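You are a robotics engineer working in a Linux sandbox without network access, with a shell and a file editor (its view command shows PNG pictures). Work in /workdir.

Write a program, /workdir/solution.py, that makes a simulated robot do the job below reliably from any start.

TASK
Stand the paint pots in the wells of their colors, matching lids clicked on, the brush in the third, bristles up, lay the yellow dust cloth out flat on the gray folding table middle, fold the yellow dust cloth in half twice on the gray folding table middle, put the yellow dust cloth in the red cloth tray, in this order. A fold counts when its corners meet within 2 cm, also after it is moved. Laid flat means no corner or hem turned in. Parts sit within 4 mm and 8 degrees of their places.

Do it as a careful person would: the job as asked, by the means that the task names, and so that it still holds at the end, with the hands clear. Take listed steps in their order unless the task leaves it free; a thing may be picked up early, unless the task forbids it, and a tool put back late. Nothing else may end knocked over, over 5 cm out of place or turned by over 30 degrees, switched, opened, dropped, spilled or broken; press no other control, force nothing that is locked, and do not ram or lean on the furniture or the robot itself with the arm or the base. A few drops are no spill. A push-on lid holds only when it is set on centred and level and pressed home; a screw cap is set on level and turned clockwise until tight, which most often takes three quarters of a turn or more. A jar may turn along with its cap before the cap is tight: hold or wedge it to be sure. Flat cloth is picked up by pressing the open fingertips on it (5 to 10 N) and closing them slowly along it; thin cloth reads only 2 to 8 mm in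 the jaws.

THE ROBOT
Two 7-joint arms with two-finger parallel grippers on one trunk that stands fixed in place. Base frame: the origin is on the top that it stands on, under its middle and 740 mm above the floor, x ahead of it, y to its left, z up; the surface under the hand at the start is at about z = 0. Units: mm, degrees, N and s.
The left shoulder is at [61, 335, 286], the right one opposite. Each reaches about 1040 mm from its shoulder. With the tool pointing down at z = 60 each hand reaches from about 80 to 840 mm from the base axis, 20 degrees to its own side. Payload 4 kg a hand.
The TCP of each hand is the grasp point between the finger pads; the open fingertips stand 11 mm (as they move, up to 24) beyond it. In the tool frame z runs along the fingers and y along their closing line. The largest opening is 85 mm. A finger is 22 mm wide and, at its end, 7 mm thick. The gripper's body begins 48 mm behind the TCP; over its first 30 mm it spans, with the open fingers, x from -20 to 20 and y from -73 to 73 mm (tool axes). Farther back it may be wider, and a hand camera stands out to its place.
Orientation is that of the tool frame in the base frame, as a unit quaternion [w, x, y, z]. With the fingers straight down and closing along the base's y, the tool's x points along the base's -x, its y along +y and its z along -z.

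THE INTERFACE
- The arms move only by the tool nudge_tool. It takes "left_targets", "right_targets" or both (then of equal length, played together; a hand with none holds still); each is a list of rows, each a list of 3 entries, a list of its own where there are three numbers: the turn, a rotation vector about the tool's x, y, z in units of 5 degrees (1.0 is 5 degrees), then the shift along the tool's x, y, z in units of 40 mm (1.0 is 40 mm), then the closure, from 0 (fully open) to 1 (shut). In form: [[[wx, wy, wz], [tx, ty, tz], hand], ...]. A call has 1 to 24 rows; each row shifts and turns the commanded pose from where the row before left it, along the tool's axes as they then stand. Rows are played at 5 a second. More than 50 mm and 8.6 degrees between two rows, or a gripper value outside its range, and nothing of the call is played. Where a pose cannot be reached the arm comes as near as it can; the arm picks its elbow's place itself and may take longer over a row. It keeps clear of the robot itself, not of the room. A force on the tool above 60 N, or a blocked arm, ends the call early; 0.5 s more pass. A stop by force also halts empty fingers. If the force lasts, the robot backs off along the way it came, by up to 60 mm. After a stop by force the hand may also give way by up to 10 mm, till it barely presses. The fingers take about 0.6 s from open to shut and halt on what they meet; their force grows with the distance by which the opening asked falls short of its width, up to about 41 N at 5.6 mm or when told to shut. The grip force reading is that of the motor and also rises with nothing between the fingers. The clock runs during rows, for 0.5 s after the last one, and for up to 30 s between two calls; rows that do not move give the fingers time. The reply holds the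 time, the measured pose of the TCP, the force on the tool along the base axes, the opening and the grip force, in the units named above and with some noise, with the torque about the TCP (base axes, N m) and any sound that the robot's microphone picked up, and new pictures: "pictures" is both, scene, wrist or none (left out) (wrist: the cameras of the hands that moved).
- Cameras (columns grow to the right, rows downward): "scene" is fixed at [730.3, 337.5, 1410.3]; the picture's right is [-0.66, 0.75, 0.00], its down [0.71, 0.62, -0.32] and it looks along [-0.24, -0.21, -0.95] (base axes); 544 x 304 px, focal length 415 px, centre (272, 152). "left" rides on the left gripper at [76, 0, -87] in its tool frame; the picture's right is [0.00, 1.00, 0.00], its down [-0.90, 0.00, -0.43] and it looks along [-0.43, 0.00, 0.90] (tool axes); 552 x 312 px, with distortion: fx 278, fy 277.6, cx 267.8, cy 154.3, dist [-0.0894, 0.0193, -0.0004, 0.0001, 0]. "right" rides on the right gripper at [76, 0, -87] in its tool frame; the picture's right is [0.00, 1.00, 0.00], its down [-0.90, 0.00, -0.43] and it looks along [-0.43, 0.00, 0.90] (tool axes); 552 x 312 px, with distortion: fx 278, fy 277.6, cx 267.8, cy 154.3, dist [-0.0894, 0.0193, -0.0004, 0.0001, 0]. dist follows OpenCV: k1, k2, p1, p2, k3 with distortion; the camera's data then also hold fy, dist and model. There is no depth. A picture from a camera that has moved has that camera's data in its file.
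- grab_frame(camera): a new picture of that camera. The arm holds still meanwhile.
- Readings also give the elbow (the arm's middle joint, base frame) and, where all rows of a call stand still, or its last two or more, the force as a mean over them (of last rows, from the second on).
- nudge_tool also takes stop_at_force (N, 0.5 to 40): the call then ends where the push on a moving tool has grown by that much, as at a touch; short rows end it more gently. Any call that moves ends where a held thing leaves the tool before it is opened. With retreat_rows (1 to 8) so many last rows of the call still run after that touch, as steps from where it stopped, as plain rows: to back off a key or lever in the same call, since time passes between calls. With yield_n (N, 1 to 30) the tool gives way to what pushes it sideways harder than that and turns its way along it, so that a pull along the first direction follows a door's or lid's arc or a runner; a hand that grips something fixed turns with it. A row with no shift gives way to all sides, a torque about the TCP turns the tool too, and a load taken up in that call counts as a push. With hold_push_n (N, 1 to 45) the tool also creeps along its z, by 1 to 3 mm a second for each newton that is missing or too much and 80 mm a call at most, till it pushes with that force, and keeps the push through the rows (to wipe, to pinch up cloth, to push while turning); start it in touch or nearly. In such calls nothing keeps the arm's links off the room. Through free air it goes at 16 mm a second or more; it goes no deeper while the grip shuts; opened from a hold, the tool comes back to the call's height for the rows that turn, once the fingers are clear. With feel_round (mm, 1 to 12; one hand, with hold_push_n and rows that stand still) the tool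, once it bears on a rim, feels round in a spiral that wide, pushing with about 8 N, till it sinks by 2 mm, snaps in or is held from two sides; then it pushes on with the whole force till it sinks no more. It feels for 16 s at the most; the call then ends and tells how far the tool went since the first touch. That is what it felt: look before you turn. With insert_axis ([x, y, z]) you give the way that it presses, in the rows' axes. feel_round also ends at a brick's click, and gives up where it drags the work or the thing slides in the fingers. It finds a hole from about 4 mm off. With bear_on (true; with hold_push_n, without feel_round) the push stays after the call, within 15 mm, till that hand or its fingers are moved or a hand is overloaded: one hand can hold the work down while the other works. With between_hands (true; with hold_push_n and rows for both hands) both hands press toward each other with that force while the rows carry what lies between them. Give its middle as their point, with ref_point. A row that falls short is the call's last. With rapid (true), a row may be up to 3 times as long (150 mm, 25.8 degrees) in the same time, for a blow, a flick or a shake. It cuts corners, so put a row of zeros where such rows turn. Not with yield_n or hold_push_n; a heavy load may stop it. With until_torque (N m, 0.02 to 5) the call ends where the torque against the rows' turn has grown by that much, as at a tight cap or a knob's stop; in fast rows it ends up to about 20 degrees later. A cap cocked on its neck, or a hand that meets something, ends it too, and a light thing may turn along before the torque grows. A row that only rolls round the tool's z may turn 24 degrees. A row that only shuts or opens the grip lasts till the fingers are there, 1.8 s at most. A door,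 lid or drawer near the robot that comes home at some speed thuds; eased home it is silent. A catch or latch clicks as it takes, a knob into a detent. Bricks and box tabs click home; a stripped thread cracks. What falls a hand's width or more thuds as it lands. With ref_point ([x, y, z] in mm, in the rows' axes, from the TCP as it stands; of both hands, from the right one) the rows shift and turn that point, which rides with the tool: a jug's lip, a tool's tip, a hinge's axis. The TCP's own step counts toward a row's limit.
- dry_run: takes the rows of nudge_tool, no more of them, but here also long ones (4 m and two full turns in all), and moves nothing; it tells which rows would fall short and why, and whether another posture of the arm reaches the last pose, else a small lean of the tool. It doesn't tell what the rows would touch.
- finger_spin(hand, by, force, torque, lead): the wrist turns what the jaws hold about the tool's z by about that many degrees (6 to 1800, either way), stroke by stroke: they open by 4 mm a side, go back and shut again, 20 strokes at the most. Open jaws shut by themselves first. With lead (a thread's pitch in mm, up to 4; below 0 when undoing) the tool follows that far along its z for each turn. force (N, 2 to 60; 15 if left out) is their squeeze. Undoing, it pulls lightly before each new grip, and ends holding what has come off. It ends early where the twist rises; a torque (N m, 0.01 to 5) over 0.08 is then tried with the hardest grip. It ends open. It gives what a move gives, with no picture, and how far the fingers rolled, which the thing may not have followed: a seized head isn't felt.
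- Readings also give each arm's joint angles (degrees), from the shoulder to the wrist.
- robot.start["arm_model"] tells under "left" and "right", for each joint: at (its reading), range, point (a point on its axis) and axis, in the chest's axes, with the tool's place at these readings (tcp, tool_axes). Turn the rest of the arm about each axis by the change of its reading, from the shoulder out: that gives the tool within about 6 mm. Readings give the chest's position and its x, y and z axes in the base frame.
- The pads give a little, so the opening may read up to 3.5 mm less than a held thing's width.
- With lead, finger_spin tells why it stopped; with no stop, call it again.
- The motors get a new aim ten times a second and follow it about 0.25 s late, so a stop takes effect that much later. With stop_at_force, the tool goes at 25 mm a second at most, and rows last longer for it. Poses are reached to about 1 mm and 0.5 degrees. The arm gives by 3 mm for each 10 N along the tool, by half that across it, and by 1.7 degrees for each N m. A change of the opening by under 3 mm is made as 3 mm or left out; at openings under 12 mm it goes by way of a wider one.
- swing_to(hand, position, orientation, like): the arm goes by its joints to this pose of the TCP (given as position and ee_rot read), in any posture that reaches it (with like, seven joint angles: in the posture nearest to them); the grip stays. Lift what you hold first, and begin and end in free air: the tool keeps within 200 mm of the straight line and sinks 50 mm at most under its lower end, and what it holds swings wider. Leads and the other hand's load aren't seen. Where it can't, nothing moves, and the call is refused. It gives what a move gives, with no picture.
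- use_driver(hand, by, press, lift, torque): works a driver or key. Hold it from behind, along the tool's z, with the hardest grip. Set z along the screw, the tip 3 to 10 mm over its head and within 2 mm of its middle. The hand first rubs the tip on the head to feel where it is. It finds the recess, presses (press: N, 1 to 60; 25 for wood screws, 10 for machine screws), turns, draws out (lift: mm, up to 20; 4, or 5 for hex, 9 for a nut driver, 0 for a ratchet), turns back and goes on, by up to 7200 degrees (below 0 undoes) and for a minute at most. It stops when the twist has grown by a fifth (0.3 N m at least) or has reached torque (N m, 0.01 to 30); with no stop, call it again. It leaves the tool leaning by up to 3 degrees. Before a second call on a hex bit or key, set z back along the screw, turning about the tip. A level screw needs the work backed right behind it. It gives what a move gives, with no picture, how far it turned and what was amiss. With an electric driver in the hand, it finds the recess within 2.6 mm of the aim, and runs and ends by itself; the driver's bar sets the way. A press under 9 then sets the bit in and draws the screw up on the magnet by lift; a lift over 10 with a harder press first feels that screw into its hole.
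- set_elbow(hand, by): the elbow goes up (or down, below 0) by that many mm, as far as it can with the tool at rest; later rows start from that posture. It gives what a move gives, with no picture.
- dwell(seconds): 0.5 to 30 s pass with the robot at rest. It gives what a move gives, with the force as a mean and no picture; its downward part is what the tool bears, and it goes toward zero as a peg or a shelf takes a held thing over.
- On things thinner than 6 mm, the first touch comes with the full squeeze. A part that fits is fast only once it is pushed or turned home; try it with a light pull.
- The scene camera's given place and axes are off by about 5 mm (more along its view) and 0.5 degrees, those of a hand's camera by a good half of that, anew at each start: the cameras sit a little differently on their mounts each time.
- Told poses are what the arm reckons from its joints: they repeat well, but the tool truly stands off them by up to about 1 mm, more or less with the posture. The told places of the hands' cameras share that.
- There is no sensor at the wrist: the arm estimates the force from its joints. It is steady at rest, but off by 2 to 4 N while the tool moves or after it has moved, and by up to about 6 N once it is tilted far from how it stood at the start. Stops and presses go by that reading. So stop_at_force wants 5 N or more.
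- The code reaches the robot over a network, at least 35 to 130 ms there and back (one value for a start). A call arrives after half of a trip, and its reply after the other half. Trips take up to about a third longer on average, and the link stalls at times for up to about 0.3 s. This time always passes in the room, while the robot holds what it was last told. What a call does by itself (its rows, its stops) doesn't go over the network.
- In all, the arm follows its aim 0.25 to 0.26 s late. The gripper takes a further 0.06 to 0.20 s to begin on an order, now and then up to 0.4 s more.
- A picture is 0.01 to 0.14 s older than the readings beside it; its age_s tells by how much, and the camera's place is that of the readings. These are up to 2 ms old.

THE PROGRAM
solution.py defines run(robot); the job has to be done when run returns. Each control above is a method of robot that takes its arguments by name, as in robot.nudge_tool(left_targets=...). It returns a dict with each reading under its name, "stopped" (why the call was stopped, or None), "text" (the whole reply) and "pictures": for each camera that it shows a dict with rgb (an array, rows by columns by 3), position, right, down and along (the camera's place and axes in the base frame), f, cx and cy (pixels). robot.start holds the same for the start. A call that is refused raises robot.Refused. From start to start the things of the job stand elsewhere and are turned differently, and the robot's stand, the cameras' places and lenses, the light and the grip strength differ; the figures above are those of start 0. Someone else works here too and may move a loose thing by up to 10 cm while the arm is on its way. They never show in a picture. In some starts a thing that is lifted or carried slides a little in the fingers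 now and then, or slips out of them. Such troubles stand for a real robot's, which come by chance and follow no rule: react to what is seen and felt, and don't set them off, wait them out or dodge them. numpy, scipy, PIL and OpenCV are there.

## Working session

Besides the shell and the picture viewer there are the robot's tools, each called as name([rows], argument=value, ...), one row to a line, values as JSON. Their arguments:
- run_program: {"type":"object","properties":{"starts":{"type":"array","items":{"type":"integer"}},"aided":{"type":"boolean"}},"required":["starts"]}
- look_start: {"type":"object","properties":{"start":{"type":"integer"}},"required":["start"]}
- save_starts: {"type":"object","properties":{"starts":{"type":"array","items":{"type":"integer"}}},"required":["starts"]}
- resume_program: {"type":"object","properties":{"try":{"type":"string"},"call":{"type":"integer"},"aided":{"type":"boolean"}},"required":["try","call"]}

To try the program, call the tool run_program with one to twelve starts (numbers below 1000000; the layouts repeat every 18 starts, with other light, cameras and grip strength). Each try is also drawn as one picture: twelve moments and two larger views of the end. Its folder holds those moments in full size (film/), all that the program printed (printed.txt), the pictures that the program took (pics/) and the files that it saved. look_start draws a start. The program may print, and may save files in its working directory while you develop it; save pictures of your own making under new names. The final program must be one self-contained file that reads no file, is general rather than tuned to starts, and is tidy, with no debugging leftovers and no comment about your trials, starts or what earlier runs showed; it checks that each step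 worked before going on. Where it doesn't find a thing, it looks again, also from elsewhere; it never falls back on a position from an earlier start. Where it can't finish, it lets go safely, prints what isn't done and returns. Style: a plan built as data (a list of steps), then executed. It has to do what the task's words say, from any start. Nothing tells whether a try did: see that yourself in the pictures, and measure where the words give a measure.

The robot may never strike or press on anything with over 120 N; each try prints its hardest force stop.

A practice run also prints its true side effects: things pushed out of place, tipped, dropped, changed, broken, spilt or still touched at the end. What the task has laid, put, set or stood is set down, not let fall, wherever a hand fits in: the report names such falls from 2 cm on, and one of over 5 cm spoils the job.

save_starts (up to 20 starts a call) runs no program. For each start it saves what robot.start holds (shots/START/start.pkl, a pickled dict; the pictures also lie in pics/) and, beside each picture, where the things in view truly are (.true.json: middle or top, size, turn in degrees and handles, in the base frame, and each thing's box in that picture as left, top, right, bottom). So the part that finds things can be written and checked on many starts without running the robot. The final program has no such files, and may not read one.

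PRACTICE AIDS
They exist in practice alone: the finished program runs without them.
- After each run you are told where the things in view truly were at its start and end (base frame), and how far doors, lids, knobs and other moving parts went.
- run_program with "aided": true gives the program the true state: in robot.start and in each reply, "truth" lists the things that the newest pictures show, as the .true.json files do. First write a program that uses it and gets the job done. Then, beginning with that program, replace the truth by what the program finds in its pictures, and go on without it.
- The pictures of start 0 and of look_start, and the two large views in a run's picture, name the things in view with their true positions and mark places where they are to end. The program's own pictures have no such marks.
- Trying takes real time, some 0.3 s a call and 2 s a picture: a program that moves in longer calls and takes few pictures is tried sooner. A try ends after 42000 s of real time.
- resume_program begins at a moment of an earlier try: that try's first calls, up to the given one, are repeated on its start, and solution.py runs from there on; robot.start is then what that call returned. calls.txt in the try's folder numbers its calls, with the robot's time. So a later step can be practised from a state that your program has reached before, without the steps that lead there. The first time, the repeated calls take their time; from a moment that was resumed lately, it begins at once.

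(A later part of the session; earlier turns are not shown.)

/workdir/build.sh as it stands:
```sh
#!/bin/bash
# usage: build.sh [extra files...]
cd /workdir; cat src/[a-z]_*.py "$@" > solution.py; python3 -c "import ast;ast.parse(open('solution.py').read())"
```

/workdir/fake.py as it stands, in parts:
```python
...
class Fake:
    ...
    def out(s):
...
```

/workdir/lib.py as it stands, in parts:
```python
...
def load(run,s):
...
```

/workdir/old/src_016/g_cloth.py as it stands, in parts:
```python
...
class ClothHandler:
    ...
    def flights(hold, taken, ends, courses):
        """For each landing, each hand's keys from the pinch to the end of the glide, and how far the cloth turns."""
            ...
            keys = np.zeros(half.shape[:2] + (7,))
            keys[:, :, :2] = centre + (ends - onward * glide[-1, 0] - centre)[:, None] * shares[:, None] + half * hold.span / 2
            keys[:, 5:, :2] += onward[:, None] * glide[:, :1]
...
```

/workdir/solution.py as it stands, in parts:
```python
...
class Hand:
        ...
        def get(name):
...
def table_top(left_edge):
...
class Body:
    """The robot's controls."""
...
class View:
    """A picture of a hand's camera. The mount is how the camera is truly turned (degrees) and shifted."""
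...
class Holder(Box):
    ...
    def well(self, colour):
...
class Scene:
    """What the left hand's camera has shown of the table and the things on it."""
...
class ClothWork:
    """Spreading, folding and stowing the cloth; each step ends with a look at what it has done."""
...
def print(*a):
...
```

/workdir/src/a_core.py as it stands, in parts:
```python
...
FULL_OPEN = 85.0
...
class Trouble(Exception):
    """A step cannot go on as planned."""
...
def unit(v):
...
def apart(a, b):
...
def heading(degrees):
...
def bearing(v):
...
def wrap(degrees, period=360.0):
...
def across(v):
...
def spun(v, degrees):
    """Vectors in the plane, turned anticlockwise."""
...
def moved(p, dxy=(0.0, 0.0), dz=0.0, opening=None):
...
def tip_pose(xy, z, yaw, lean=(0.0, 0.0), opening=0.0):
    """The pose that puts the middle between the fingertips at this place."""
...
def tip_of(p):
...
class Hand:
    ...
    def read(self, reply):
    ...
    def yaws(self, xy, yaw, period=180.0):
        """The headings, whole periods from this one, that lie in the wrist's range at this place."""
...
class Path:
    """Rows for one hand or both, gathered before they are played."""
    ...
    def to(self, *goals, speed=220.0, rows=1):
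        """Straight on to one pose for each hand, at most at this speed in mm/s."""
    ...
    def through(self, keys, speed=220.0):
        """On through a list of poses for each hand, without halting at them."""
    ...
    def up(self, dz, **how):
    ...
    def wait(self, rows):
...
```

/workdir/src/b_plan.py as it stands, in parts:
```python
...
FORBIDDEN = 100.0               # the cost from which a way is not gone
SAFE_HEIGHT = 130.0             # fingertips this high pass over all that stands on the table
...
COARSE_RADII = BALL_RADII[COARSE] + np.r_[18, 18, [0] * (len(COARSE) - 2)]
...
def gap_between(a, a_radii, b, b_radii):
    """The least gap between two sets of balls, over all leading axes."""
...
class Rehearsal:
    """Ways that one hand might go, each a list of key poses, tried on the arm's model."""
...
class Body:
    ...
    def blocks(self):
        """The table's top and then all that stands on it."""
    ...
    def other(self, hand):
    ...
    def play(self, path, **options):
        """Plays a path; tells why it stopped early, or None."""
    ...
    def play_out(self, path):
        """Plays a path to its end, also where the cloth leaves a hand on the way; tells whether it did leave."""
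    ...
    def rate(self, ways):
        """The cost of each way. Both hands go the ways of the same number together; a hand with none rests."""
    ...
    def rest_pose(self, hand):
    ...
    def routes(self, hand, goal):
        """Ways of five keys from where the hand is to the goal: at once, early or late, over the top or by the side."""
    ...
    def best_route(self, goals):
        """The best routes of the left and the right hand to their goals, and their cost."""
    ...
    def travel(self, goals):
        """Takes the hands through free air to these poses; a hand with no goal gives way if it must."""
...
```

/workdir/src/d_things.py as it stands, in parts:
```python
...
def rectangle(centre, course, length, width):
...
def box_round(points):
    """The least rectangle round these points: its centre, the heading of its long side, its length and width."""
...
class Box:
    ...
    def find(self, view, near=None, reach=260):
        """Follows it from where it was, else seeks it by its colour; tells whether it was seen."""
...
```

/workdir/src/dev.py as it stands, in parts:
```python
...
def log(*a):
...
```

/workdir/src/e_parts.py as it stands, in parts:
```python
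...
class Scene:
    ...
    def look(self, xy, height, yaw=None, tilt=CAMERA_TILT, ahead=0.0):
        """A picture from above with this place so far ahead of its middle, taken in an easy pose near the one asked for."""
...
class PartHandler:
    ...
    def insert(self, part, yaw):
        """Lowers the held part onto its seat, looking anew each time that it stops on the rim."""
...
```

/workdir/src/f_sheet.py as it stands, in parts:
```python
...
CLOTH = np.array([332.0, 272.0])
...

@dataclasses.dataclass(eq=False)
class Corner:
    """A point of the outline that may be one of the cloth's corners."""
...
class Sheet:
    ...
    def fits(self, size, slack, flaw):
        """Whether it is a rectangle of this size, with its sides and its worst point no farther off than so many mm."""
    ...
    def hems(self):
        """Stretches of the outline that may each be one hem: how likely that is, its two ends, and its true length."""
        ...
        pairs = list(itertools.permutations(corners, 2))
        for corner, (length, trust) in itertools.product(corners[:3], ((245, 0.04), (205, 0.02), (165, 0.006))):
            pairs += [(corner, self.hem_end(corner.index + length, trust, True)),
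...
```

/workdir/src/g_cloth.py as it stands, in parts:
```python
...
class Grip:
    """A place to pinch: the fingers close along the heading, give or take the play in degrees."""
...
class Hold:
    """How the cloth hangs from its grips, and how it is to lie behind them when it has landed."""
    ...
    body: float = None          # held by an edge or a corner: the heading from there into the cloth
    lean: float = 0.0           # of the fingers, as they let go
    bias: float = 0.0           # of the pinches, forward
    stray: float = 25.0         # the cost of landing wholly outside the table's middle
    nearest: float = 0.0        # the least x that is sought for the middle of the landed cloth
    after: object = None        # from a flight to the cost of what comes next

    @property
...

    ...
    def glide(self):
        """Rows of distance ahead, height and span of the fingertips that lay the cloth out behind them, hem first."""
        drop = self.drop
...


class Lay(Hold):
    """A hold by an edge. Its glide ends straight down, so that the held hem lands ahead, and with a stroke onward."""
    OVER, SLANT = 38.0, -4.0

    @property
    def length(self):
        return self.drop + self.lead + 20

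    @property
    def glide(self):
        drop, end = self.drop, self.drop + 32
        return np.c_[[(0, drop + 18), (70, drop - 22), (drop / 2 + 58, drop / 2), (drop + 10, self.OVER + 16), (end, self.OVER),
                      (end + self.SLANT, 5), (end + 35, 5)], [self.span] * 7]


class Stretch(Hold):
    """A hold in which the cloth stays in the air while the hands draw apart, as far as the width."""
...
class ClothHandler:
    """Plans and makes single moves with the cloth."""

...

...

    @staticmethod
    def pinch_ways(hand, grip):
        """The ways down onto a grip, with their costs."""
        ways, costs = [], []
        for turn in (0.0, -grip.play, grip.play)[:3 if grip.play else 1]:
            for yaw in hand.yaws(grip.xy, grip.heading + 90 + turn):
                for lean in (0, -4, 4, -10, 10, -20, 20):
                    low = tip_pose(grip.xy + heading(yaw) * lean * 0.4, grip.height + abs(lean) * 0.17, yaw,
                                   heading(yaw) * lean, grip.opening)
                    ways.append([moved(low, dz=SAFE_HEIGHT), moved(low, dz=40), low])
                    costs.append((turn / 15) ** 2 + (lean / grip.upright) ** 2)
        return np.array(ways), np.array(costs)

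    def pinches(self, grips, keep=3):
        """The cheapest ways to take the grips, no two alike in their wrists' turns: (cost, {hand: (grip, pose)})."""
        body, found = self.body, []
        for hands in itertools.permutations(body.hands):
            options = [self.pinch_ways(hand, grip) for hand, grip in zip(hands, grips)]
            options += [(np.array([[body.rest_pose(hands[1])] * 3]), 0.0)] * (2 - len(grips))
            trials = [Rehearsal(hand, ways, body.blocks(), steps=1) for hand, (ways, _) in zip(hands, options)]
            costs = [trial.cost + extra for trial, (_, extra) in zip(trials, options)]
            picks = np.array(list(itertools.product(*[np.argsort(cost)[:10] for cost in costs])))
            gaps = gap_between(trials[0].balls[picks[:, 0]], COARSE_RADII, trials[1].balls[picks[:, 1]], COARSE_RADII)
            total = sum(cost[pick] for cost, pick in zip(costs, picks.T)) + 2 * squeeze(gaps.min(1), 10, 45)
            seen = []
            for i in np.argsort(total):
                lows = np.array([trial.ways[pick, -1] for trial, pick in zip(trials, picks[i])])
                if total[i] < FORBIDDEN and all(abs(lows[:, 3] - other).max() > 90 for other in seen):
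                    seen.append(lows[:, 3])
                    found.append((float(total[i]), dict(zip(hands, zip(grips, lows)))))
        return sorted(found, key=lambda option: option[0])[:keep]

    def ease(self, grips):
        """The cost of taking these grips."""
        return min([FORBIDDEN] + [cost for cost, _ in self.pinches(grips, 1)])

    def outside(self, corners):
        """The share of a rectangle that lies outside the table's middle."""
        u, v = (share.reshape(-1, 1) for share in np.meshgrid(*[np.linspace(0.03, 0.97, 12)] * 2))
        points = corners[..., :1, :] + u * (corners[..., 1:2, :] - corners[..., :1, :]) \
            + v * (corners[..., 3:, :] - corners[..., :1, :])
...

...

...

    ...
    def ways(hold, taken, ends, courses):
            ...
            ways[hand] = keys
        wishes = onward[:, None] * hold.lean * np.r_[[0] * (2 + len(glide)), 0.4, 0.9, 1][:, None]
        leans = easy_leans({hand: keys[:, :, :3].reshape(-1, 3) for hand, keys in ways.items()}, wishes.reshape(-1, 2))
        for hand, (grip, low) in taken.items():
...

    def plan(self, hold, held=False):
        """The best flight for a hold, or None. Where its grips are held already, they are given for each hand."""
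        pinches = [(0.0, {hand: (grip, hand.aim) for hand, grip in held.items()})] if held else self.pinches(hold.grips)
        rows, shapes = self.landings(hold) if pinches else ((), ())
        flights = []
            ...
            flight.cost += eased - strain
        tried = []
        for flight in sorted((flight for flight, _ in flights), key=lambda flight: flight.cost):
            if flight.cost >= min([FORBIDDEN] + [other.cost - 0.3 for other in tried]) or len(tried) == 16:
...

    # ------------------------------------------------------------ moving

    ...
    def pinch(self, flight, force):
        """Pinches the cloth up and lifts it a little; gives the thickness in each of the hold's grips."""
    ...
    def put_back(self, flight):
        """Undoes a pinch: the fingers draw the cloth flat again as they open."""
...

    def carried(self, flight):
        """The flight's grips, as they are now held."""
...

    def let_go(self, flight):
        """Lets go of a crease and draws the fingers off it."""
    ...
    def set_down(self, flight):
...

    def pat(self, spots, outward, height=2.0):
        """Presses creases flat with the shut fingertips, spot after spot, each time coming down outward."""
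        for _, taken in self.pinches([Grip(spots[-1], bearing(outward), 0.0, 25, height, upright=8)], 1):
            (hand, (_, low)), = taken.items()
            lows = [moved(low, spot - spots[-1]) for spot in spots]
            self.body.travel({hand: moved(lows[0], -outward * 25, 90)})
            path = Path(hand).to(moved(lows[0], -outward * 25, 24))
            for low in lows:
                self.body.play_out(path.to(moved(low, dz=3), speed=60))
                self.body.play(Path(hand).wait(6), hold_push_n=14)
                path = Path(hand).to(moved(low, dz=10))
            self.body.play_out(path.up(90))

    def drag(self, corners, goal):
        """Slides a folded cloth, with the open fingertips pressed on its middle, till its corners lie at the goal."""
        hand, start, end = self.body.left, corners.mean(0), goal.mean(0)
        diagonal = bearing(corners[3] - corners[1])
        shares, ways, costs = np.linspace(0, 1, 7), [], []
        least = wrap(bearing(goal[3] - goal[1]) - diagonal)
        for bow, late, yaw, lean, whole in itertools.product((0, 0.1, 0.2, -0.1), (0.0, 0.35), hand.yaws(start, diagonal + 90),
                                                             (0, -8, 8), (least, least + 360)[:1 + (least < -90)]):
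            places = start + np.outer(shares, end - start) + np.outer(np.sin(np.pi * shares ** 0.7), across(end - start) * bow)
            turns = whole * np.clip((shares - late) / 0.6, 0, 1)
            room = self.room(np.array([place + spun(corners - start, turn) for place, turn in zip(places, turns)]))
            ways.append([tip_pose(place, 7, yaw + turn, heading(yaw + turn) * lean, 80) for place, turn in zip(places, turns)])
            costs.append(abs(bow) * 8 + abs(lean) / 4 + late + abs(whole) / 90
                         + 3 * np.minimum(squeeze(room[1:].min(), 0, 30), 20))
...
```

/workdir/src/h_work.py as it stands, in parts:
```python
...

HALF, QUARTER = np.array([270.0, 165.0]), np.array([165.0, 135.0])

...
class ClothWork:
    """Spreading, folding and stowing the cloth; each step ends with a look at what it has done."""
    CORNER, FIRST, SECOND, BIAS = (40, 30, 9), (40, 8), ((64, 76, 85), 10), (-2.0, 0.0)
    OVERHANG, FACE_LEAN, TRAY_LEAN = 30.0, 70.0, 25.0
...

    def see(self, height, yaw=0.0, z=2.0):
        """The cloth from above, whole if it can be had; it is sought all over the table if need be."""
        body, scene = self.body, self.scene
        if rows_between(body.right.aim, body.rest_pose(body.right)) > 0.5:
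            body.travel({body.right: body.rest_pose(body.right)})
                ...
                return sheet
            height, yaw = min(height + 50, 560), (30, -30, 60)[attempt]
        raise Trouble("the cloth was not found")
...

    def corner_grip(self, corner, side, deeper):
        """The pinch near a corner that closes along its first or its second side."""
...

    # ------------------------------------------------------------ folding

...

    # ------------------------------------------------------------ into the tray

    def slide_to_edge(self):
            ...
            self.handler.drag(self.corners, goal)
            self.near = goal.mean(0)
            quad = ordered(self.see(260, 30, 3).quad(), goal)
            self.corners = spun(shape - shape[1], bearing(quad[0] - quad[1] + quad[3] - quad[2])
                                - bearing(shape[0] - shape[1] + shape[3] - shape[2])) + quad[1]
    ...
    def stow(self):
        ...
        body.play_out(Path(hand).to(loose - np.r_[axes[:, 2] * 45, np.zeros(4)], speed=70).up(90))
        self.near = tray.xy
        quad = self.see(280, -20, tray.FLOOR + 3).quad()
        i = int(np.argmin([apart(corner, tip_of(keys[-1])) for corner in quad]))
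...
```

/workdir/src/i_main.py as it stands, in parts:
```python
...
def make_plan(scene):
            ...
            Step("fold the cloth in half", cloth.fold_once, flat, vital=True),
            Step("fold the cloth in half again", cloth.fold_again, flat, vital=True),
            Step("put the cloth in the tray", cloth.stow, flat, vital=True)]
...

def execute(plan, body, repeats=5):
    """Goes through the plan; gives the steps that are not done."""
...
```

```bash
cd /workdir && cat > /tmp/ed.py <<'E'
def sub(p,old,new):
    s=open(p).read(); assert s.count(old)==1,(p,s.count(old),old[:70]); open(p,'w').write(s.replace(old,new))
def cut(p,a,b,new):
    s=open(p).read(); assert s.count(a)==1,(p,s.count(a),a); i=s.index(a); j=s.index(b,i) if b else len(s); open(p,'w').write(s[:i]+new+s[j:])
E
python3 - <<'E'
import sys; sys.path.insert(0,'/tmp')
from ed import *
sub('src/f_sheet.py','((245, 0.04), (205, 0.02), (165, 0.006))','((220, 0.04), (190, 0.02), (160, 0.008))')
p='src/g_cloth.py'
sub(p,'''    after: object = None        # from a flight to the cost of what comes next
''','''    then: object = None         # from a flight to the holds that may come next, the likeliest first
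    after: object = None        # from a flight to the further cost of how it leaves the cloth
''')
sub(p,'''    lean: float = 0.0           # of the fingers, as they let go
''','''    lean: tuple = (0.0,)        # of the fingers, in the last keys
''')
cut(p,'class Lay(Hold):','@dataclasses.dataclass\nclass Flight','''class Lay(Hold):
    """A hold by an edge. Its glide ends straight down, so that the held hem lands ahead, and with a stroke onward."""
    OVER, SLANT = 28.0, -4.0

    @property
    def length(self):
        return self.drop + self.lead + 20

    @property
    def glide(self):
        drop, end = self.drop, self.drop + 32
        return np.c_[[(0, drop + 18), (70, drop - 22), (drop / 2 + 58, drop / 2), (drop + 10, self.OVER + 16), (end, self.OVER),
                      (end + self.SLANT, 5), (end + 35, 5)], [self.span] * 7]


''')
sub(p,'''        wishes = onward[:, None] * hold.lean * np.r_[[0] * (2 + len(glide)), 0.4, 0.9, 1][:, None]
''','''        wishes = onward[:, None] * np.r_[[0] * (len(shares) - len(hold.lean)), hold.lean][:, None]
''')
sub(p,'''    def plan(self, hold, held=False):
        """The best flight for a hold, or None. Where its grips are held already, they are given for each hand."""
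        pinches = [(0.0, {hand: (grip, hand.aim) for hand, grip in held.items()})] if held else self.pinches(hold.grips)
''','''    def flights(self, hold):
        """The flights that can be made with a hold, the easiest first."""
        pinches = self.pinches(hold.grips)
''')
cut(p,'''        tried = []
        for flight in sorted(''','    # ------------------------------------------------------------ moving','''        return sorted((flight for flight, _ in flights if flight.cost < FORBIDDEN), key=lambda flight: flight.cost)

    def plan(self, hold):
        """The best flight for a hold, with a view to the move that is to follow it; or None."""
        tried = []
        for flight in self.flights(hold):
            if flight.cost >= min([FORBIDDEN] + [other.cost - 0.3 for other in tried]) or len(tried) == 16:
                break
            if all(abs(flight.shape - other.shape).max() > 45 for other in tried):
                flight.cost += hold.after(flight) if hold.after else 0
                if hold.then:
                    flight.cost += min(FORBIDDEN / 2, max(self.ease(following.grips) for following in hold.then(flight)))
                tried.append(flight)
        tried.sort(key=lambda flight: flight.cost)
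        for flight in tried[:4]:
            if not hold.then or flight.cost < FORBIDDEN / 2 and self.flights(hold.then(flight)[0]):
                return flight
            flight.cost = max(flight.cost, FORBIDDEN / 2)
        return tried[0] if tried else None

''')
cut(p,'    def carried(self, flight):','    def let_go(self','''    def hang(self, flight):
        """Lifts the pinched cloth and draws the hands apart; where it is taut early, the rest of the flight is narrowed."""
        hands, wide = list(flight.keys), [keys[2] for keys in flight.keys.values()]
        slack = max(0.0, flight.hold.span - apart(flight.hold.grips[0].xy, flight.hold.grips[-1].xy))
        line = unit((tip_of(wide[0]) - tip_of(wide[-1]))[:2])
        near = [[moved(p, -side * line * slack / 2)] for p, side in zip(wide, (1, -1))]
        self.body.play_out(Path(*hands).through(flight.part(1, 2), 130).through(near, 190).wait(1))
        if slack > 8 and self.body.play(Path(*hands).to(*wide, speed=14), stop_at_force=12):
            short = flight.hold.span - apart(*[tip_of(hand.pose) for hand in hands]) + 8
            first, second = flight.part(2)
            lines = (first - second)[:, :2] / np.linalg.norm((first - second)[:, :2], axis=1, keepdims=True)
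            first[:, :2] -= lines * short / 2
            second[:, :2] += lines * short / 2

    def glide(self, flight):
        """Lets the pinched cloth hang, and lays it out behind the hands."""
        hands = list(flight.keys)
        self.hang(flight)
        self.body.play_out(Path(*hands).through(flight.part(2, 7), 190).wait(4))
        self.body.play_out(Path(*hands).through(flight.part(7, 9), 150).through(flight.part(9, 11), 90))

''')
cut(p,'    def pat(self','    def drag(self','''    def pat(self, spots, outward, height=2.0):
        """Presses a crease flat with the shut fingertips, spot after spot, with their broad side outward."""
        body, options = self.body, []
        for hand in body.hands:
            ways, costs = [], []
            for yaw, lean, aside in itertools.product(hand.yaws(spots[0], bearing(outward) + 90), (0, -10, 10, -20, 20), (0, -5, 5)):
                lows = [tip_pose(spot, height + abs(aside) * 0.19, yaw, outward * lean + across(outward) * aside)
                        for spot in (spots[0], spots[-1])]
                ways.append([moved(lows[0], dz=SAFE_HEIGHT), *lows, moved(lows[1], dz=SAFE_HEIGHT)])
                costs.append((lean / 14) ** 2 + (aside / 4) ** 2)
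            costs = body.rate({hand: np.array(ways)}) + costs
            options.append((costs.min() + (hand is body.right), hand, ways[np.argmin(costs)]))
        cost, hand, way = min(options, key=lambda option: option[0])
        if cost >= FORBIDDEN:
            for part in np.array_split(spots, 2) if len(spots) > 2 else ():
                self.pat(part, outward, height)
            return
        body.travel({other: way[0] if other is hand else body.rest_pose(other) for other in body.hands})
        path = Path(hand)
        for low in np.linspace(way[1], way[2], len(spots)):
            body.play_out(path.to(moved(low, dz=20)).to(moved(low, dz=3), speed=50))
            body.play(Path(hand).wait(5), hold_push_n=14)
            path = Path(hand).to(moved(low, dz=20))
        body.play_out(path.up(80))

''')
p='src/h_work.py'
sub(p,'HALF, QUARTER = np.array([270.0, 165.0]), np.array([165.0, 135.0])','HALF, QUARTER = np.array([274.0, 167.0]), np.array([168.0, 139.0])')
cut(p,'    CORNER, FIRST, SECOND, BIAS =','    def see(self','''    BIAS = (-3.0, 0.0)
    SECOND_LEAN = (-12, -24, -34, -38, -38, -38, -38)
    OVERHANG, FACE_LEAN, TRAY_LEAN = 34.0, 70.0, 25.0

    def __init__(self, scene):
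        self.scene, self.body, self.handler = scene, scene.body, ClothHandler(scene)
        self.near, self.corners, self.first_fold = None, None, None
        self.loose = None                                   # where the top layer of a folded cloth can be taken
        self.misses = 0
        self.random = np.random.default_rng(0)

''')
sub(p,'''    def see(self, height, yaw=0.0, z=2.0):
        """The cloth from above, whole if it can be had; it is sought all over the table if need be."""
        body, scene = self.body, self.scene
''','''    def see(self, height, corners=None, z=2.0):
        """The cloth from above, whole if it can be had; it is sought all over the table if need be."""
        body, scene, yaw = self.body, self.scene, 0.0
        if corners is not None:
            self.near, yaw = corners.mean(0), np.clip(wrap(box_round(corners)[1] + 90, 180), -60, 60)
''')
sub(p,"height, yaw = min(height + 50, 560), (30, -30, 60)[attempt]","height, yaw = min(height + 50, 560), (yaw, 30, -30)[attempt]")
cut(p,'    def corner_grip(self','    # ------------------------------------------------------------ folding','''    @staticmethod
    def corner_grip(corner, side):
        """The pinch near a corner that closes along its first or its second side."""
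        along, turn = corner.sides[side], (1, -1)[side]
        angle = np.clip((corner.sides[1] - corner.sides[0]) % 360, 30, 90)
        depth = 30 + 12 / math.tan(math.radians(angle))
        return Grip(corner.xy + heading(along) * depth + heading(along + 90 * turn) * 12, along, 40, 15, slant=45 * turn)

    def edge_hold(self, grips, span, body):
        """The hold by two points of the cloth's edge. The wider they are apart, the less hangs below them."""
        length = min(np.prod(CLOTH) / (span + 29), CLOTH[0] + 10)
        return Lay(grips, span, length - 49, 30, max(span + 27, CLOTH[1] - 30), body, nearest=230,
                   then=lambda flight: [self.first_hold(flight.shape)])

    def corner_holds(self, sheet, luck):
        """Ways to hang the cloth by a hem or by one corner, each with its promise, the most promising first."""
        holds = []
        for (worth, a, b, length), sides in itertools.product(sheet.hems(), ((1, 0), (0, 0), (1, 1))):
            grips, askew = [self.corner_grip(a, sides[0]), self.corner_grip(b, sides[1])], sides != (1, 0)
            holds.append((worth * 0.45 ** askew, self.edge_hold(grips, length - 29 - 18 * askew, bearing(b.xy - a.xy) + 90)))
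        for corner, side in itertools.product(sheet.corners()[:6], (0, 1)):
            grip = self.corner_grip(corner, side)
            holds.append((0.005 + 0.03 * corner.trust,
                          Lay([grip], 0, math.hypot(*CLOTH) - 45, 30, 200, grip.heading + grip.slant, stray=3, nearest=280)))
        if sheet.folded and self.loose is not None:
            holds = [(worth / (1 + (apart(np.mean([grip.xy for grip in hold.grips], 0), self.loose) / 45) ** 4), hold)
                     for worth, hold in holds]
        return sorted(((worth * self.random.uniform(luck, 1), hold) for worth, hold in holds), key=lambda pair: -pair[0])

    def spread(self, sheet, luck):
        """Lifts the cloth and lays it down anew; gives its corners as they are meant to lie, or None."""
        handler, least, flight = self.handler, math.inf, None
        for worth, hold in self.corner_holds(sheet, luck):
            doubt = -25 * math.log(worth + 1e-9)
            if doubt + 8 > least:
                break
            option = handler.plan(hold)
            if option and doubt + option.cost < least:
                least, flight = doubt + option.cost, option
        if not flight:
            raise Trouble("no corner of the cloth can be reached")
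        if handler.pinch(flight, 9).min() < 1.9:
            return handler.put_back(flight)
        handler.glide(flight)
        handler.set_down(flight)
        return flight.shape

    def lay_flat(self):
        scene, shape = self.scene, None
        scene.heap = []
        self.near = scene.middle + (40, -30) if self.near is None else self.near
        scene.tray.find(scene.look(scene.tray.xy, 400, -20, ahead=60))
        for attempt in range(12):
            sheet = self.see(480, shape)
            if sheet.fits(CLOTH, *((8.5, 7) if attempt < 5 else (12, 8))) and self.handler.outside(sheet.quad()) < 0.3:
                self.first_fold = self.handler.plan(self.first_hold(sheet.quad()))
                if self.first_fold and self.first_fold.cost < FORBIDDEN / 2:
                    return
            shape = self.spread(sheet, 1.0 if attempt < 2 and (shape is not None or not attempt) else 0.3)
        raise Trouble("the cloth does not come to lie flat")

''')
cut(p,'    @staticmethod\n    def middle_hold','    # ------------------------------------------------------------ into the tray','''    @staticmethod
    def middle_hold(a, b, length, opening, inset=14, **how):
        """The hold by the two ends of a line across the middle of a cloth of this length."""
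        line = unit(b - a)
        grips = [Grip(xy, bearing(line) + 90, opening, upright=7) for xy in (a + line * inset, b - line * inset)]
        return Hold(grips, apart(a, b) - 2 * inset - 2, (length - opening) / 2, opening / 2 - 4, apart(a, b), **how)

    def first_hold(self, corners):
        """The hold by the middles of the long sides."""
        def second_holds(flight):
            half = flight.shape[[3, 0, 1, 2]]
            return [self.second_hold(spun(half - half.mean(0), turn) + half.mean(0) - (abs(turn) * 1.5, 0)) for turn in (0, -5, 5)]

        corners = np.roll(corners, -int(apart(corners[1], corners[2]) > apart(corners[0], corners[1])), 0)
        opening, inset = ((40, 14), (46, 17), (36, 14))[self.misses % 3]
        return self.middle_hold(corners[:2].mean(0), corners[2:].mean(0), CLOTH[0], opening, inset,
                                lean=(-15, -34, -38), bias=self.BIAS[0], then=second_holds)

    def second_hold(self, half, opening=FULL_OPEN, inset=14):
        """The hold by the middles of the open side and of the crease."""
        def turn_to_edge(flight):
            corners = self.landed_quarter(flight)
            return (wrap(120 - bearing(corners[3] - corners[1])) / 110) ** 2

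        return self.middle_hold(half[[0, 3]].mean(0), half[1:3].mean(0), CLOTH[1], opening, inset,
                                lean=self.SECOND_LEAN, bias=self.BIAS[1], after=turn_to_edge)

    @staticmethod
    def landed_quarter(flight):
        open_end = flight.part(-1)[0][0]
        first = apart(open_end, flight.shape[0]) < apart(open_end, flight.shape[1])
        return flight.shape[[0, 1, 2, 3] if first else [1, 0, 3, 2]]

    def fold_once(self):
        flight = self.first_fold
        if self.handler.pinch(flight, 8).min() < 2.2:
            self.misses += 1
            self.handler.put_back(flight)
            raise Trouble("the middles of the cloth's sides could not be taken")
        self.handler.glide(flight)
        self.handler.let_go(flight)
        self.check_half(flight.shape[[3, 0, 1, 2]])

    def check_half(self, corners):
        sheet = self.see(360, corners)
        self.corners = ordered(sheet.quad(), corners)
        self.loose = self.corners[[0, 3]].mean(0)
        if not sheet.fits(HALF, 12, 10):
            raise Trouble("the first fold is not true")

    def press_crease(self):
        a, b = self.corners[1:3]
        line, outward = unit(b - a), unit(a + b - self.corners[0] - self.corners[3])
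        self.handler.pat(np.linspace(a + line * 13, b - line * 13, 10) - outward * 7, outward)
        self.check_half(self.corners)

    def take_both_layers(self):
        """Pinches the cloth that is folded once; the jaws' readings tell whether they hold both layers."""
        for opening, inset in ((85, 14), (85, 19), (54, 15), (76, 17)):
            flight = self.handler.plan(self.second_hold(self.corners, opening, inset))
            if flight:
                held = self.handler.pinch(flight, 10)
                if held.min() > 4.4 and held.max() < 9.5:
                    return flight
                self.handler.put_back(flight)
                self.check_half(self.corners)
        raise Trouble("both layers of the cloth could not be taken")

    def fold_again(self):
        flight = self.take_both_layers()
        self.handler.glide(flight)
        self.handler.let_go(flight)
        sheet = self.see(260, flight.shape, 3)
        self.corners = ordered(sheet.quad(), self.landed_quarter(flight))
        self.loose = self.corners[3]
        if not sheet.fits(QUARTER, 18, 14):
            raise Trouble("the second fold is not true")

''')
sub(p,'''            self.near = goal.mean(0)
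            quad = ordered(self.see(260, 30, 3).quad(), goal)
''','''            quad = ordered(self.see(260, goal, 3).quad(), goal)
''')
cut(p,'''        self.near = tray.xy
        quad = self.see(280''',None,'''        inside = rectangle(tray.xy, tray.yaw, *tray.INSIDE)
        quad = self.see(280, inside, tray.FLOOR + 3).quad()
        i = int(np.argmin([apart(corner, tip_of(keys[-1])) for corner in quad]))
        outward = unit(quad[i] - quad[i - 2])
        self.handler.pat(np.array([quad[i] - outward * depth for depth in (44, 29, 14)]), outward, tray.FLOOR + 5)
        if not self.see(280, inside, tray.FLOOR + 3).fits(QUARTER, 20, 20):
            raise Trouble("the cloth does not lie folded in the tray")
''')
p='src/i_main.py'
sub(p,'''            Step("fold the cloth in half again"''','''            Step("press the crease", cloth.press_crease, flat, vital=True),
            Step("fold the cloth in half again"''')
sub(p,'repeats=5','repeats=7')
E
sed -i 's/self.hold.glide\[-1, 0\]/self.hold.glide[-1, 0]/' src/g_cloth.py
grep -n "glide\[:, 2\]\|spans" src/g_cloth.py
```

```text
166:        spans = np.r_[[hold.span] * 5, glide[:, 2]][:, None]
171:            keys[:, :, :2] = centre + (ends - onward * glide[-1, 0] - centre)[:, None] * shares[:, None] + half * spans / 2
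```

```bash
cd /workdir && python3 - <<'E'
import sys; sys.path.insert(0,'/tmp')
from ed import *
p='src/g_cloth.py'
cut(p,'''        """Rows of distance ahead, height and span''','class Lay(Hold)','''        """Rows of distance ahead and height of the fingertips that lay the cloth out behind them, hem first."""
        drop = self.drop
        return np.array([(0, drop + 18), (70, drop - 22), (drop / 2 + 58, drop / 2), (drop + 14, 32), (drop + 36, 18)])


''')
sub(p,'''        return np.c_[[(0, drop + 18), (70, drop - 22), (drop / 2 + 58, drop / 2), (drop + 10, self.OVER + 16), (end, self.OVER),
                      (end + self.SLANT, 5), (end + 35, 5)], [self.span] * 7]
''','''        return np.vstack([super().glide[:3], (drop + 10, self.OVER + 16), (end, self.OVER), (end + self.SLANT, 5), (end + 35, 5)])
''')
sub(p,"        spans = np.r_[[hold.span] * 5, glide[:, 2]][:, None]\n","")
sub(p,"half * spans / 2","half * hold.span / 2")
E
cat > t_fake.py <<'E'
import sys,os,time,pickle
os.environ['OMP_NUM_THREADS']='1'
import lib,numpy as np,cv2
from fake import Fake
src=open('solution.py').read()
HV={}
for L,items in pickle.load(open('heaps.pk','rb')).items():
    v=lib.View.__new__(lib.View); v.__dict__=items[0][1]; HV[L]=v
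for n in map(int,sys.argv[1:]):
    M={}; exec(src,M); globals().update({k:v for k,v in M.items() if k in 'Body Scene ClothWork ClothHandler rectangle spun Trouble table_top Sheet Corner bearing unit tip_of apart'.split()})
    r=Fake(n,M); b=Body(r); sc=Scene(b); T=r.T; hc=np.array(T['pot holder']['centre'][:2]); sc.middle=hc-(400,34); b.table=table_top(sc.middle[1]+450)
    sc.holder.xy=hc; sc.tray.xy=np.array(T['red cloth tray']['centre'][:2]); sc.tray.yaw=T['red cloth tray']['yaw']; sc.tray.find=lambda *a:True
    for p in sc.parts.values(): p.xy=sc.holder.well(p.colour); p.foot=47 if 'lid' in p.name else 5
    st=dict(poly=None,lays=0,t=time.time()); hv=HV.get(n%18); C=np.array(T['yellow dust cloth']['own_corners'])[:,:2]; LAYS=int(os.environ.get('LAYS',1))
    if hv is None: st['poly']=C
    class V:
        def plan(s,z,centre,reach,step):
            if st['poly'] is None: return hv.plan(z,centre,reach,step)
            line=np.arange(-reach,reach+.5); g=np.stack(np.meshgrid(centre[0]+line,centre[1]+line,indexing='ij'),-1); m=np.zeros(g.shape[:2],'u1')
            cv2.fillPoly(m,[np.round(st['poly']-g[0,0])[:,::-1].astype('i4')],1)
            return g,(m[...,None]*np.array([0,.24,-1.3])).astype('f4'),np.ones(m.shape,bool)
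    sc.shoot=V
    W=ClothWork(sc); H=W.handler; glide,drag,pinch,tf=H.glide,H.drag,H.pinch,W.tray_flight; out=[]
    def _glide(p):
        glide(p); Q=p.shape; h=p.hold
        if h.body is None: st['poly']=rectangle(Q.mean(0),p.course,h.length+4,h.width)
        elif len(h.grips)==2:
            w=272 if h.width<300 else 332; P=rectangle(Q.mean(0),p.course,604-w,w); st['lays']+=1
            if st['lays']<LAYS or h.span<235: P=np.vstack([P[0]+(P[3]-P[0])*.1,P[0]+(P[1]-P[0])*.15,P[1:]])
            st['poly']=P
        else: st['poly']=np.array([(Q[0]+Q[1])/2,Q[0]*.4+Q[3]*.6,(Q[2]+Q[3])/2,Q[1]*.6+Q[2]*.4])
    def _pinch(p,force):
        hold=p.hold; k='fold' if hold.body is None else f'{len(hold.grips)}c s{hold.span:.0f}'
        at=''.join(f' {np.argmin(d)}@{d.min():.0f}' for g in hold.grips for d in [np.linalg.norm(C-g.xy,axis=1)]) if st['poly'] is None else ''
        out.append(f"{k}{at}: {p.cost:.0f} at {p.shape.mean(0).round().astype(int)} c{p.course:.0f} o{H.outside(p.shape):.2f} {time.time()-st['t']:.0f}s"); st['t']=time.time()
        pinch(p,force); return np.array([5.,5.])
    def _drag(c,g): drag(c,g); st['poly']=g
    def _tf():
        k,o=tf(); st['poly']=rectangle(sc.tray.xy,sc.tray.yaw,168,139); out.append(f'tray:{b.rate({b.left:k[None]})[0]:.0f}'); return k,o
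    H.glide,H.pinch,H.drag,W.tray_flight=_glide,_pinch,_drag,_tf
    sw=r.swing_to
    def _sw(**k): out.append('SWING'); return sw(**k)
    r.swing_to=_sw; pat=H.pat
    def _pat(*a):
        t=r.r['clock']; pat(*a)
        if t==r.r['clock']: out.append('NOPAT')
        elif len(a[0]) not in (10,3): out.append('split')
    H.pat=_pat
    try:
        for f in (W.lay_flat,W.fold_once,W.press_crease,W.fold_again,W.stow): f()
    except M['Trouble'] as t: out.append(f'TROUBLE {t}')
    print(n,'' if hv else '(true)',sc.middle.astype(int),round(r.r['clock']),'s |',' | '.join(out),flush=True)
E
./build.sh; (python3 t_fake.py 0 1 2 3 4 5 6 7 8 > /tmp/a.txt 2>&1 &  python3 t_fake.py 9 10 11 12 13 14 15 16 17 > /tmp/b.txt 2>&1; wait); cat /tmp/a.txt /tmp/b.txt
```

```text
0  [200 100] 236 s | 2c s243 2@25 3@34: 2 at [230 100] c-45 o0.03 5s | fold: 2 at [240  70] c-15 o0.00 5s | fold: 2 at [220 130] c-105 o0.00 3s | SWING | tray:1
1  [200 100] 242 s | 2c s243 2@33 3@35: 7 at [210 100] c-45 o0.02 4s | fold: 12 at [240  70] c-15 o0.00 7s | fold: 2 at [220 130] c-105 o0.00 4s | SWING | tray:0
2  [150 100] 188 s | 2c s243 2@33 3@27: 6 at [230 100] c-45 o0.11 4s | SWING | fold: 6 at [210 130] c-30 o0.00 6s | fold: 3 at [150 130] c-75 o0.00 4s | SWING | TROUBLE no way to slide the cloth
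3  [250  50] 263 s | 2c s161 2@35 3@62: 2 at [270  50] c-90 o0.00 5s | 2c s243: 1 at [250  50] c90 o0.00 7s | fold: 2 at [250  50] c-90 o0.00 4s | fold: 1 at [250  50] c15 o0.00 2s | tray:0
4  [200 150] 204 s | 2c s191 2@34 3@72: 6 at [250 120] c-45 o0.06 5s | 2c s243: 6 at [210 120] c120 o0.03 6s | fold: 9 at [240 120] c-75 o0.00 5s | fold: 7 at [220 150] c0 o0.00 2s | TROUBLE no way to slide the cloth
5  [250  50] 268 s | 2c s191 2@36 3@32: 6 at [250  50] c-60 o0.00 6s | SWING | 2c s243: 2 at [250  50] c105 o0.00 9s | fold: 1 at [290  50] c-90 o0.00 7s | fold: 0 at [250  50] c15 o0.00 3s | tray:2
6  [200 150] 251 s | 2c s243 2@32 3@31: 4 at [250 120] c-45 o0.08 5s | fold: 13 at [240 180] c-30 o0.00 6s | fold: 6 at [220 120] c45 o0.00 3s | tray:2
7  [200 150] 189 s | 2c s173 2@6 3@35: 2 at [270 150] c-90 o0.00 10s | 2c s243: 2 at [270 150] c-90 o0.03 5s | fold: 8 at [240 120] c-75 o0.00 3s | fold: 8 at [220 150] c0 o0.00 1s | TROUBLE no way to slide the cloth
8  [200 100] 221 s | 2c s243 2@33 3@34: 2 at [250  70] c-90 o0.00 4s | fold: 3 at [240  70] c-90 o0.00 4s | fold: 2 at [220 100] c15 o0.00 1s | tray:0
9  [150  50] 236 s | 2c s243 2@32 3@33: 8 at [230  50] c-75 o0.07 5s | fold: 9 at [230  20] c-15 o0.00 5s | fold: 6 at [190  80] c-105 o0.00 3s | tray:0
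10  [250 100] 237 s | 2c s243 2@33 3@34: 1 at [250 100] c-45 o0.01 7s | fold: 1 at [270 100] c-15 o0.00 7s | fold: 2 at [270  70] c60 o0.00 3s | SWING | tray:2
11  [250 150] 246 s | 2c s243 2@33 3@35: 5 at [290 150] c-45 o0.04 4s | fold: 2 at [270 150] c-15 o0.00 4s | fold: 2 at [270 150] c-75 o0.00 2s | tray:0
12  [250 100] 224 s | 2c s243 2@33 3@34: 0 at [250 100] c-45 o0.01 5s | fold: 1 at [270  70] c-15 o0.00 5s | fold: 1 at [270 100] c-75 o0.00 2s | tray:0
13  [250  50] 264 s | 2c s191 2@58 3@32: 1 at [250  50] c-90 o0.00 4s | 2c s243: 3 at [250  50] c90 o0.00 4s | fold: 1 at [290  50] c-90 o0.00 6s | fold: 0 at [250  50] c15 o0.00 4s | tray:2
14 (true) [200 100] 238 s | 2c s243: 3 at [230 100] c-60 o0.02 7s | fold: 3 at [240  70] c-90 o0.00 5s | fold: 2 at [220 100] c15 o0.00 2s | tray:2
15  [200 150] 249 s | 2c s243 2@36 3@32: 8 at [270 150] c-45 o0.09 4s | fold: 13 at [240 180] c-30 o0.00 7s | fold: 6 at [220 120] c45 o0.00 4s | tray:0
16  [200 100] 257 s | 2c s243 2@34 3@22: 5 at [250 100] c-60 o0.04 4s | fold: 3 at [240 130] c-30 o0.00 5s | fold: 4 at [200  70] c45 o0.00 2s | SWING | SWING | SWING | tray:0
17 (true) [250 100] 234 s | 2c s243: 4 at [290 100] c-105 o0.01 5s | fold: 7 at [250 100] c-75 o0.00 4s | SWING | fold: 4 at [250 100] c15 o0.00 2s | tray:2
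```

```bash
cd /workdir && python3 - <<'E'
import sys; sys.path.insert(0,'/tmp')
from ed import *
sub('t_fake.py',"def _sw(**k): out.append('SWING'); return sw(**k)","""def _sw(**k):
        f=sys._getframe(2); names=[]; g=f.f_locals.get('goals'); hs=f.f_locals['self'].hands
        while f and len(names)<5: names.append(f.f_code.co_name); f=f.f_back
        out.append('SWING'+(f"\\n {k['hand']} {names[2:]} from {[(h.aim[:6].round().astype(int).tolist(),np.degrees(h.joints).round().astype(int).tolist()) for h in hs]} to {[(h.side,p[:6].round().astype(int).tolist()) for h,p in g.items()]}\\n" if os.environ.get('V') else '')); return sw(**k)""")
E
(V=1 python3 t_fake.py 0 2 5 > /tmp/a.txt 2>&1 & V=1 python3 t_fake.py 10 16 17 > /tmp/b.txt 2>&1; wait); grep "^ " /tmp/a.txt /tmp/b.txt | grep from
```

```text
/tmp/a.txt: left ['touch_down', 'pinch', '_pinch'] from [([151, 94, 249, -15, 25, -7], [108, -8, 7, 132, 31, 59, -104]), ([420, -350, 260, 5, 0, 0], [12, 10, 18, 105, -3, 66, 12])] to [('left', [306, 52, 143, -15, 0, 0]), ('right', [174, 88, 144, 165, 4, -1])]
/tmp/a.txt: left ['touch_down', 'pinch', '_pinch'] from [([77, 70, 369, 0, 26, 0], [113, -3, -1, 104, 23, 90, -116]), ([420, -350, 260, 5, 0, 0], [33, 12, 44, 106, -9, 66, 19])] to [('left', [316, 26, 154, -144, 0, 0]), ('right', [147, 39, 154, 128, 0, 0])]
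/tmp/a.txt: left ['touch_down', 'pinch', '_pinch'] from [([118, 138, 249, -5, 25, -2], [112, -9, 0, 132, 27, 67, -120]), ([420, -350, 260, 5, 0, 0], [7, 10, 12, 105, -2, 66, 11])] to [('left', [269, 96, 144, -30, -3, 2]), ('right', [150, 165, 143, 150, 0, 0])]
/tmp/a.txt: left ['touch_down', 'pinch', '_pinch'] from [([177, 20, 369, 0, 26, 0], [77, 1, -16, 100, 26, 82, -97]), ([420, -350, 260, 5, 0, 0], [8, 10, 13, 105, -3, 66, 11])] to [('left', [329, -86, 156, 63, -4, -9]), ('right', [227, -119, 155, 87, 0, -4])]
/tmp/b.txt: left ['touch_down', 'pinch', '_pinch'] from [([181, 124, 249, -15, 25, -7], [99, -13, 5, 135, 32, 57, -96]), ([420, -350, 260, 5, 0, 0], [9, 10, 15, 105, -3, 66, 12])] to [('left', [336, 82, 144, -15, -4, 1]), ('right', [204, 118, 144, 165, 4, -1])]
/tmp/b.txt: left ['touch_down', 'pinch', '_pinch'] from [([148, 138, 249, -5, 25, -2], [110, -11, 6, 134, 29, 65, -114]), ([420, -350, 260, 5, 0, 0], [-21, 11, -21, 104, 4, 66, 3])] to [('left', [300, 95, 143, -30, 0, 0]), ('right', [181, 164, 144, 150, 3, -2])]
/tmp/b.txt: left ['touch_down', 'pinch', '_pinch'] from [([410, 450, 260, 5, 0, 0], [-19, 11, 0, 103, 0, 66, 14]), ([420, -350, 260, 5, 0, 0], [-21, 11, -21, 104, 4, 66, 3])] to [('left', [300, 95, 143, -30, 0, 0]), ('right', [181, 164, 144, 150, 3, -2])]
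/tmp/b.txt: right ['touch_down', 'pinch', '_pinch'] from [([300, 95, 171, -30, 0, 0], [44, 14, 0, 118, 0, 47, -14]), ([420, -350, 260, 5, 0, 0], [-21, 11, -21, 104, 4, 66, 3])] to [('left', [300, 95, 143, -30, 0, 0]), ('right', [181, 164, 144, 150, 3, -2])]
/tmp/b.txt: left ['touch_down', 'pinch', '_pinch'] from [([181, 129, 369, -15, 25, -7], [111, -21, 11, 116, 30, 83, -89]), ([420, -350, 260, 5, 0, 0], [-3, 10, 0, 104, 0, 65, 9])] to [('left', [408, 71, 154, -15, 0, 0]), ('right', [173, 135, 154, -15, 0, 0])]
```

```bash
cd /workdir && cat > /tmp/r.py <<'E'
import sys; sys.path.insert(0,'/workdir')
from lib import *
import lib
from fake import Fake
r=Fake(0,vars(lib)); b=Body(r); b.table=table_top(550)
cases=[(([151, 94, 249, -15, 25, -7], [108, -8, 7, 132, 31, 59, -104]),([420, -350, 260, 5, 0, 0], [12, 10, 18, 105, -3, 66, 12]),[306, 52, 143, -15, 0, 0],[174, 88, 144, 165, 4, -1]),
(([77, 70, 369, 0, 26, 0], [113, -3, -1, 104, 23, 90, -116]), ([420, -350, 260, 5, 0, 0], [33, 12, 44, 106, -9, 66, 19]),[316, 26, 154, -144, 0, 0],[147, 39, 154, 128, 0, 0]),
(([177, 20, 369, 0, 26, 0], [77, 1, -16, 100, 26, 82, -97]), ([420, -350, 260, 5, 0, 0], [8, 10, 13, 105, -3, 66, 11]),[329, -86, 156, 63, -4, -9],[227, -119, 155, 87, 0, -4]),
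(([410, 450, 260, 5, 0, 0], [-19, 11, 0, 103, 0, 66, 14]), ([420, -350, 260, 5, 0, 0], [-21, 11, -21, 104, 4, 66, 3]),[300, 95, 143, -30, 0, 0],[181, 164, 144, 150, 3, -2]),
(([181, 129, 369, -15, 25, -7], [111, -21, 11, 116, 30, 83, -89]), ([420, -350, 260, 5, 0, 0], [-3, 10, 0, 104, 0, 65, 9]),[408, 71, 154, -15, 0, 0],[173, 135, 154, -15, 0, 0])]
for L,R,gl,gr in cases:
    T=[]
    for h,(p,q),g in((b.left,L,gl),(b.right,R,gr)):
        h.aim=np.r_[p,85.]; h.joints=np.radians(q); ways,ex=b.routes(h,np.r_[g,85.]); t=Rehearsal(h,ways,b.blocks(),True,leaving=True); T.append(t)
        print(h.side,[(i,[k for k,v in t.parts.items() if v[i]>=100] or round(t.cost[i],1)) for i in range(len(ways))], t.joints[:,-1,2].round())
    gaps=gap_between(T[0].balls[:,None],COARSE_RADII,T[1].balls[None],COARSE_RADII)[:,:,1:].min(2); print('  gaps',gaps.max(1).round(), b.best_route({b.left:np.r_[gl,85.],b.right:np.r_[gr,85.]})[1])
E
python3 /tmp/r.py
```

```text
left [(0, np.float64(0.0)), (1, np.float64(0.0)), (2, np.float64(0.0)), (3, np.float64(0.0)), (4, np.float64(0.0)), (5, np.float64(0.0)), (6, ['joints']), (7, ['joints'])] [ 29.  39.  19.  28.  31.  31. 108. 108.]
right [(0, np.float64(0.0)), (1, np.float64(0.0)), (2, np.float64(0.0)), (3, np.float64(0.0)), (4, np.float64(0.0)), (5, np.float64(0.0)), (6, np.float64(0.0)), (7, np.float64(0.0))] [-27. -25. -27. -26. -27. -27. -26. -26.]
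  gaps [-14. -16. -33. -40. -10. -14.  51.  51.] 141.63926113317464
left [(0, np.float64(0.0)), (1, np.float64(0.0)), (2, np.float64(0.0)), (3, np.float64(0.0)), (4, np.float64(0.0)), (5, np.float64(0.1)), (6, ['joints']), (7, ['joints'])] [19. 30. -2.  7. 22. 23. 71. 71.]
right [(0, np.float64(0.0)), (1, np.float64(0.0)), (2, np.float64(0.0)), (3, np.float64(0.0)), (4, np.float64(0.0)), (5, np.float64(0.0)), (6, np.float64(0.0)), (7, np.float64(0.0))] [ 1.  2.  1.  2.  1.  1. -3. -3.]
  gaps [-32. -36. -23. -36. -14. -39.  40.  40.] 309.1862635173082
left [(0, np.float64(0.0)), (1, np.float64(0.0)), (2, np.float64(0.0)), (3, np.float64(0.0)), (4, np.float64(0.0)), (5, np.float64(0.0)), (6, np.float64(0.0)), (7, np.float64(0.0))] [-2.  0. -6. -4. -2. -2. 77. 77.]
right [(0, np.float64(0.0)), (1, np.float64(0.0)), (2, np.float64(0.0)), (3, np.float64(0.0)), (4, np.float64(0.0)), (5, np.float64(0.0)), (6, np.float64(0.0)), (7, np.float64(0.0))] [-17. -17. -16. -16. -17. -17. -18. -18.]
  gaps [-20. -14. -41. -32. -11. -11. -21. -21.] 301.7748065468787
left [(0, np.float64(0.0)), (1, np.float64(0.0)), (2, np.float64(0.0)), (3, np.float64(0.0)), (4, np.float64(0.0)), (5, np.float64(0.0)), (6, np.float64(0.0)), (7, np.float64(0.0))] [-23. -27. -19. -21. -24. -24. -24. -24.]
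right [(0, np.float64(0.0)), (1, np.float64(0.0)), (2, np.float64(0.0)), (3, np.float64(0.0)), (4, np.float64(0.0)), (5, np.float64(0.0)), (6, np.float64(0.0)), (7, np.float64(0.0))] [-52. -53. -53. -53. -53. -53. -49. -49.]
  gaps [2. 3. 0. 1. 2. 2. 2. 2.] 230.23587194048858
left [(0, np.float64(0.0)), (1, np.float64(0.0)), (2, np.float64(0.0)), (3, np.float64(0.0)), (4, np.float64(0.0)), (5, np.float64(0.0)), (6, ['joints']), (7, ['joints'])] [53. 57. 45. 48. 54. 54. 93. 93.]
right [(0, np.float64(0.0)), (1, np.float64(0.0)), (2, np.float64(0.0)), (3, np.float64(0.0)), (4, np.float64(0.0)), (5, np.float64(0.0)), (6, np.float64(0.0)), (7, np.float64(0.0))] [-18. -24. -10. -14. -19. -19. -21. -21.]
  gaps [-20. -24. -11. -15. -21. -21.  90.  90.] 112.35158243790374
```

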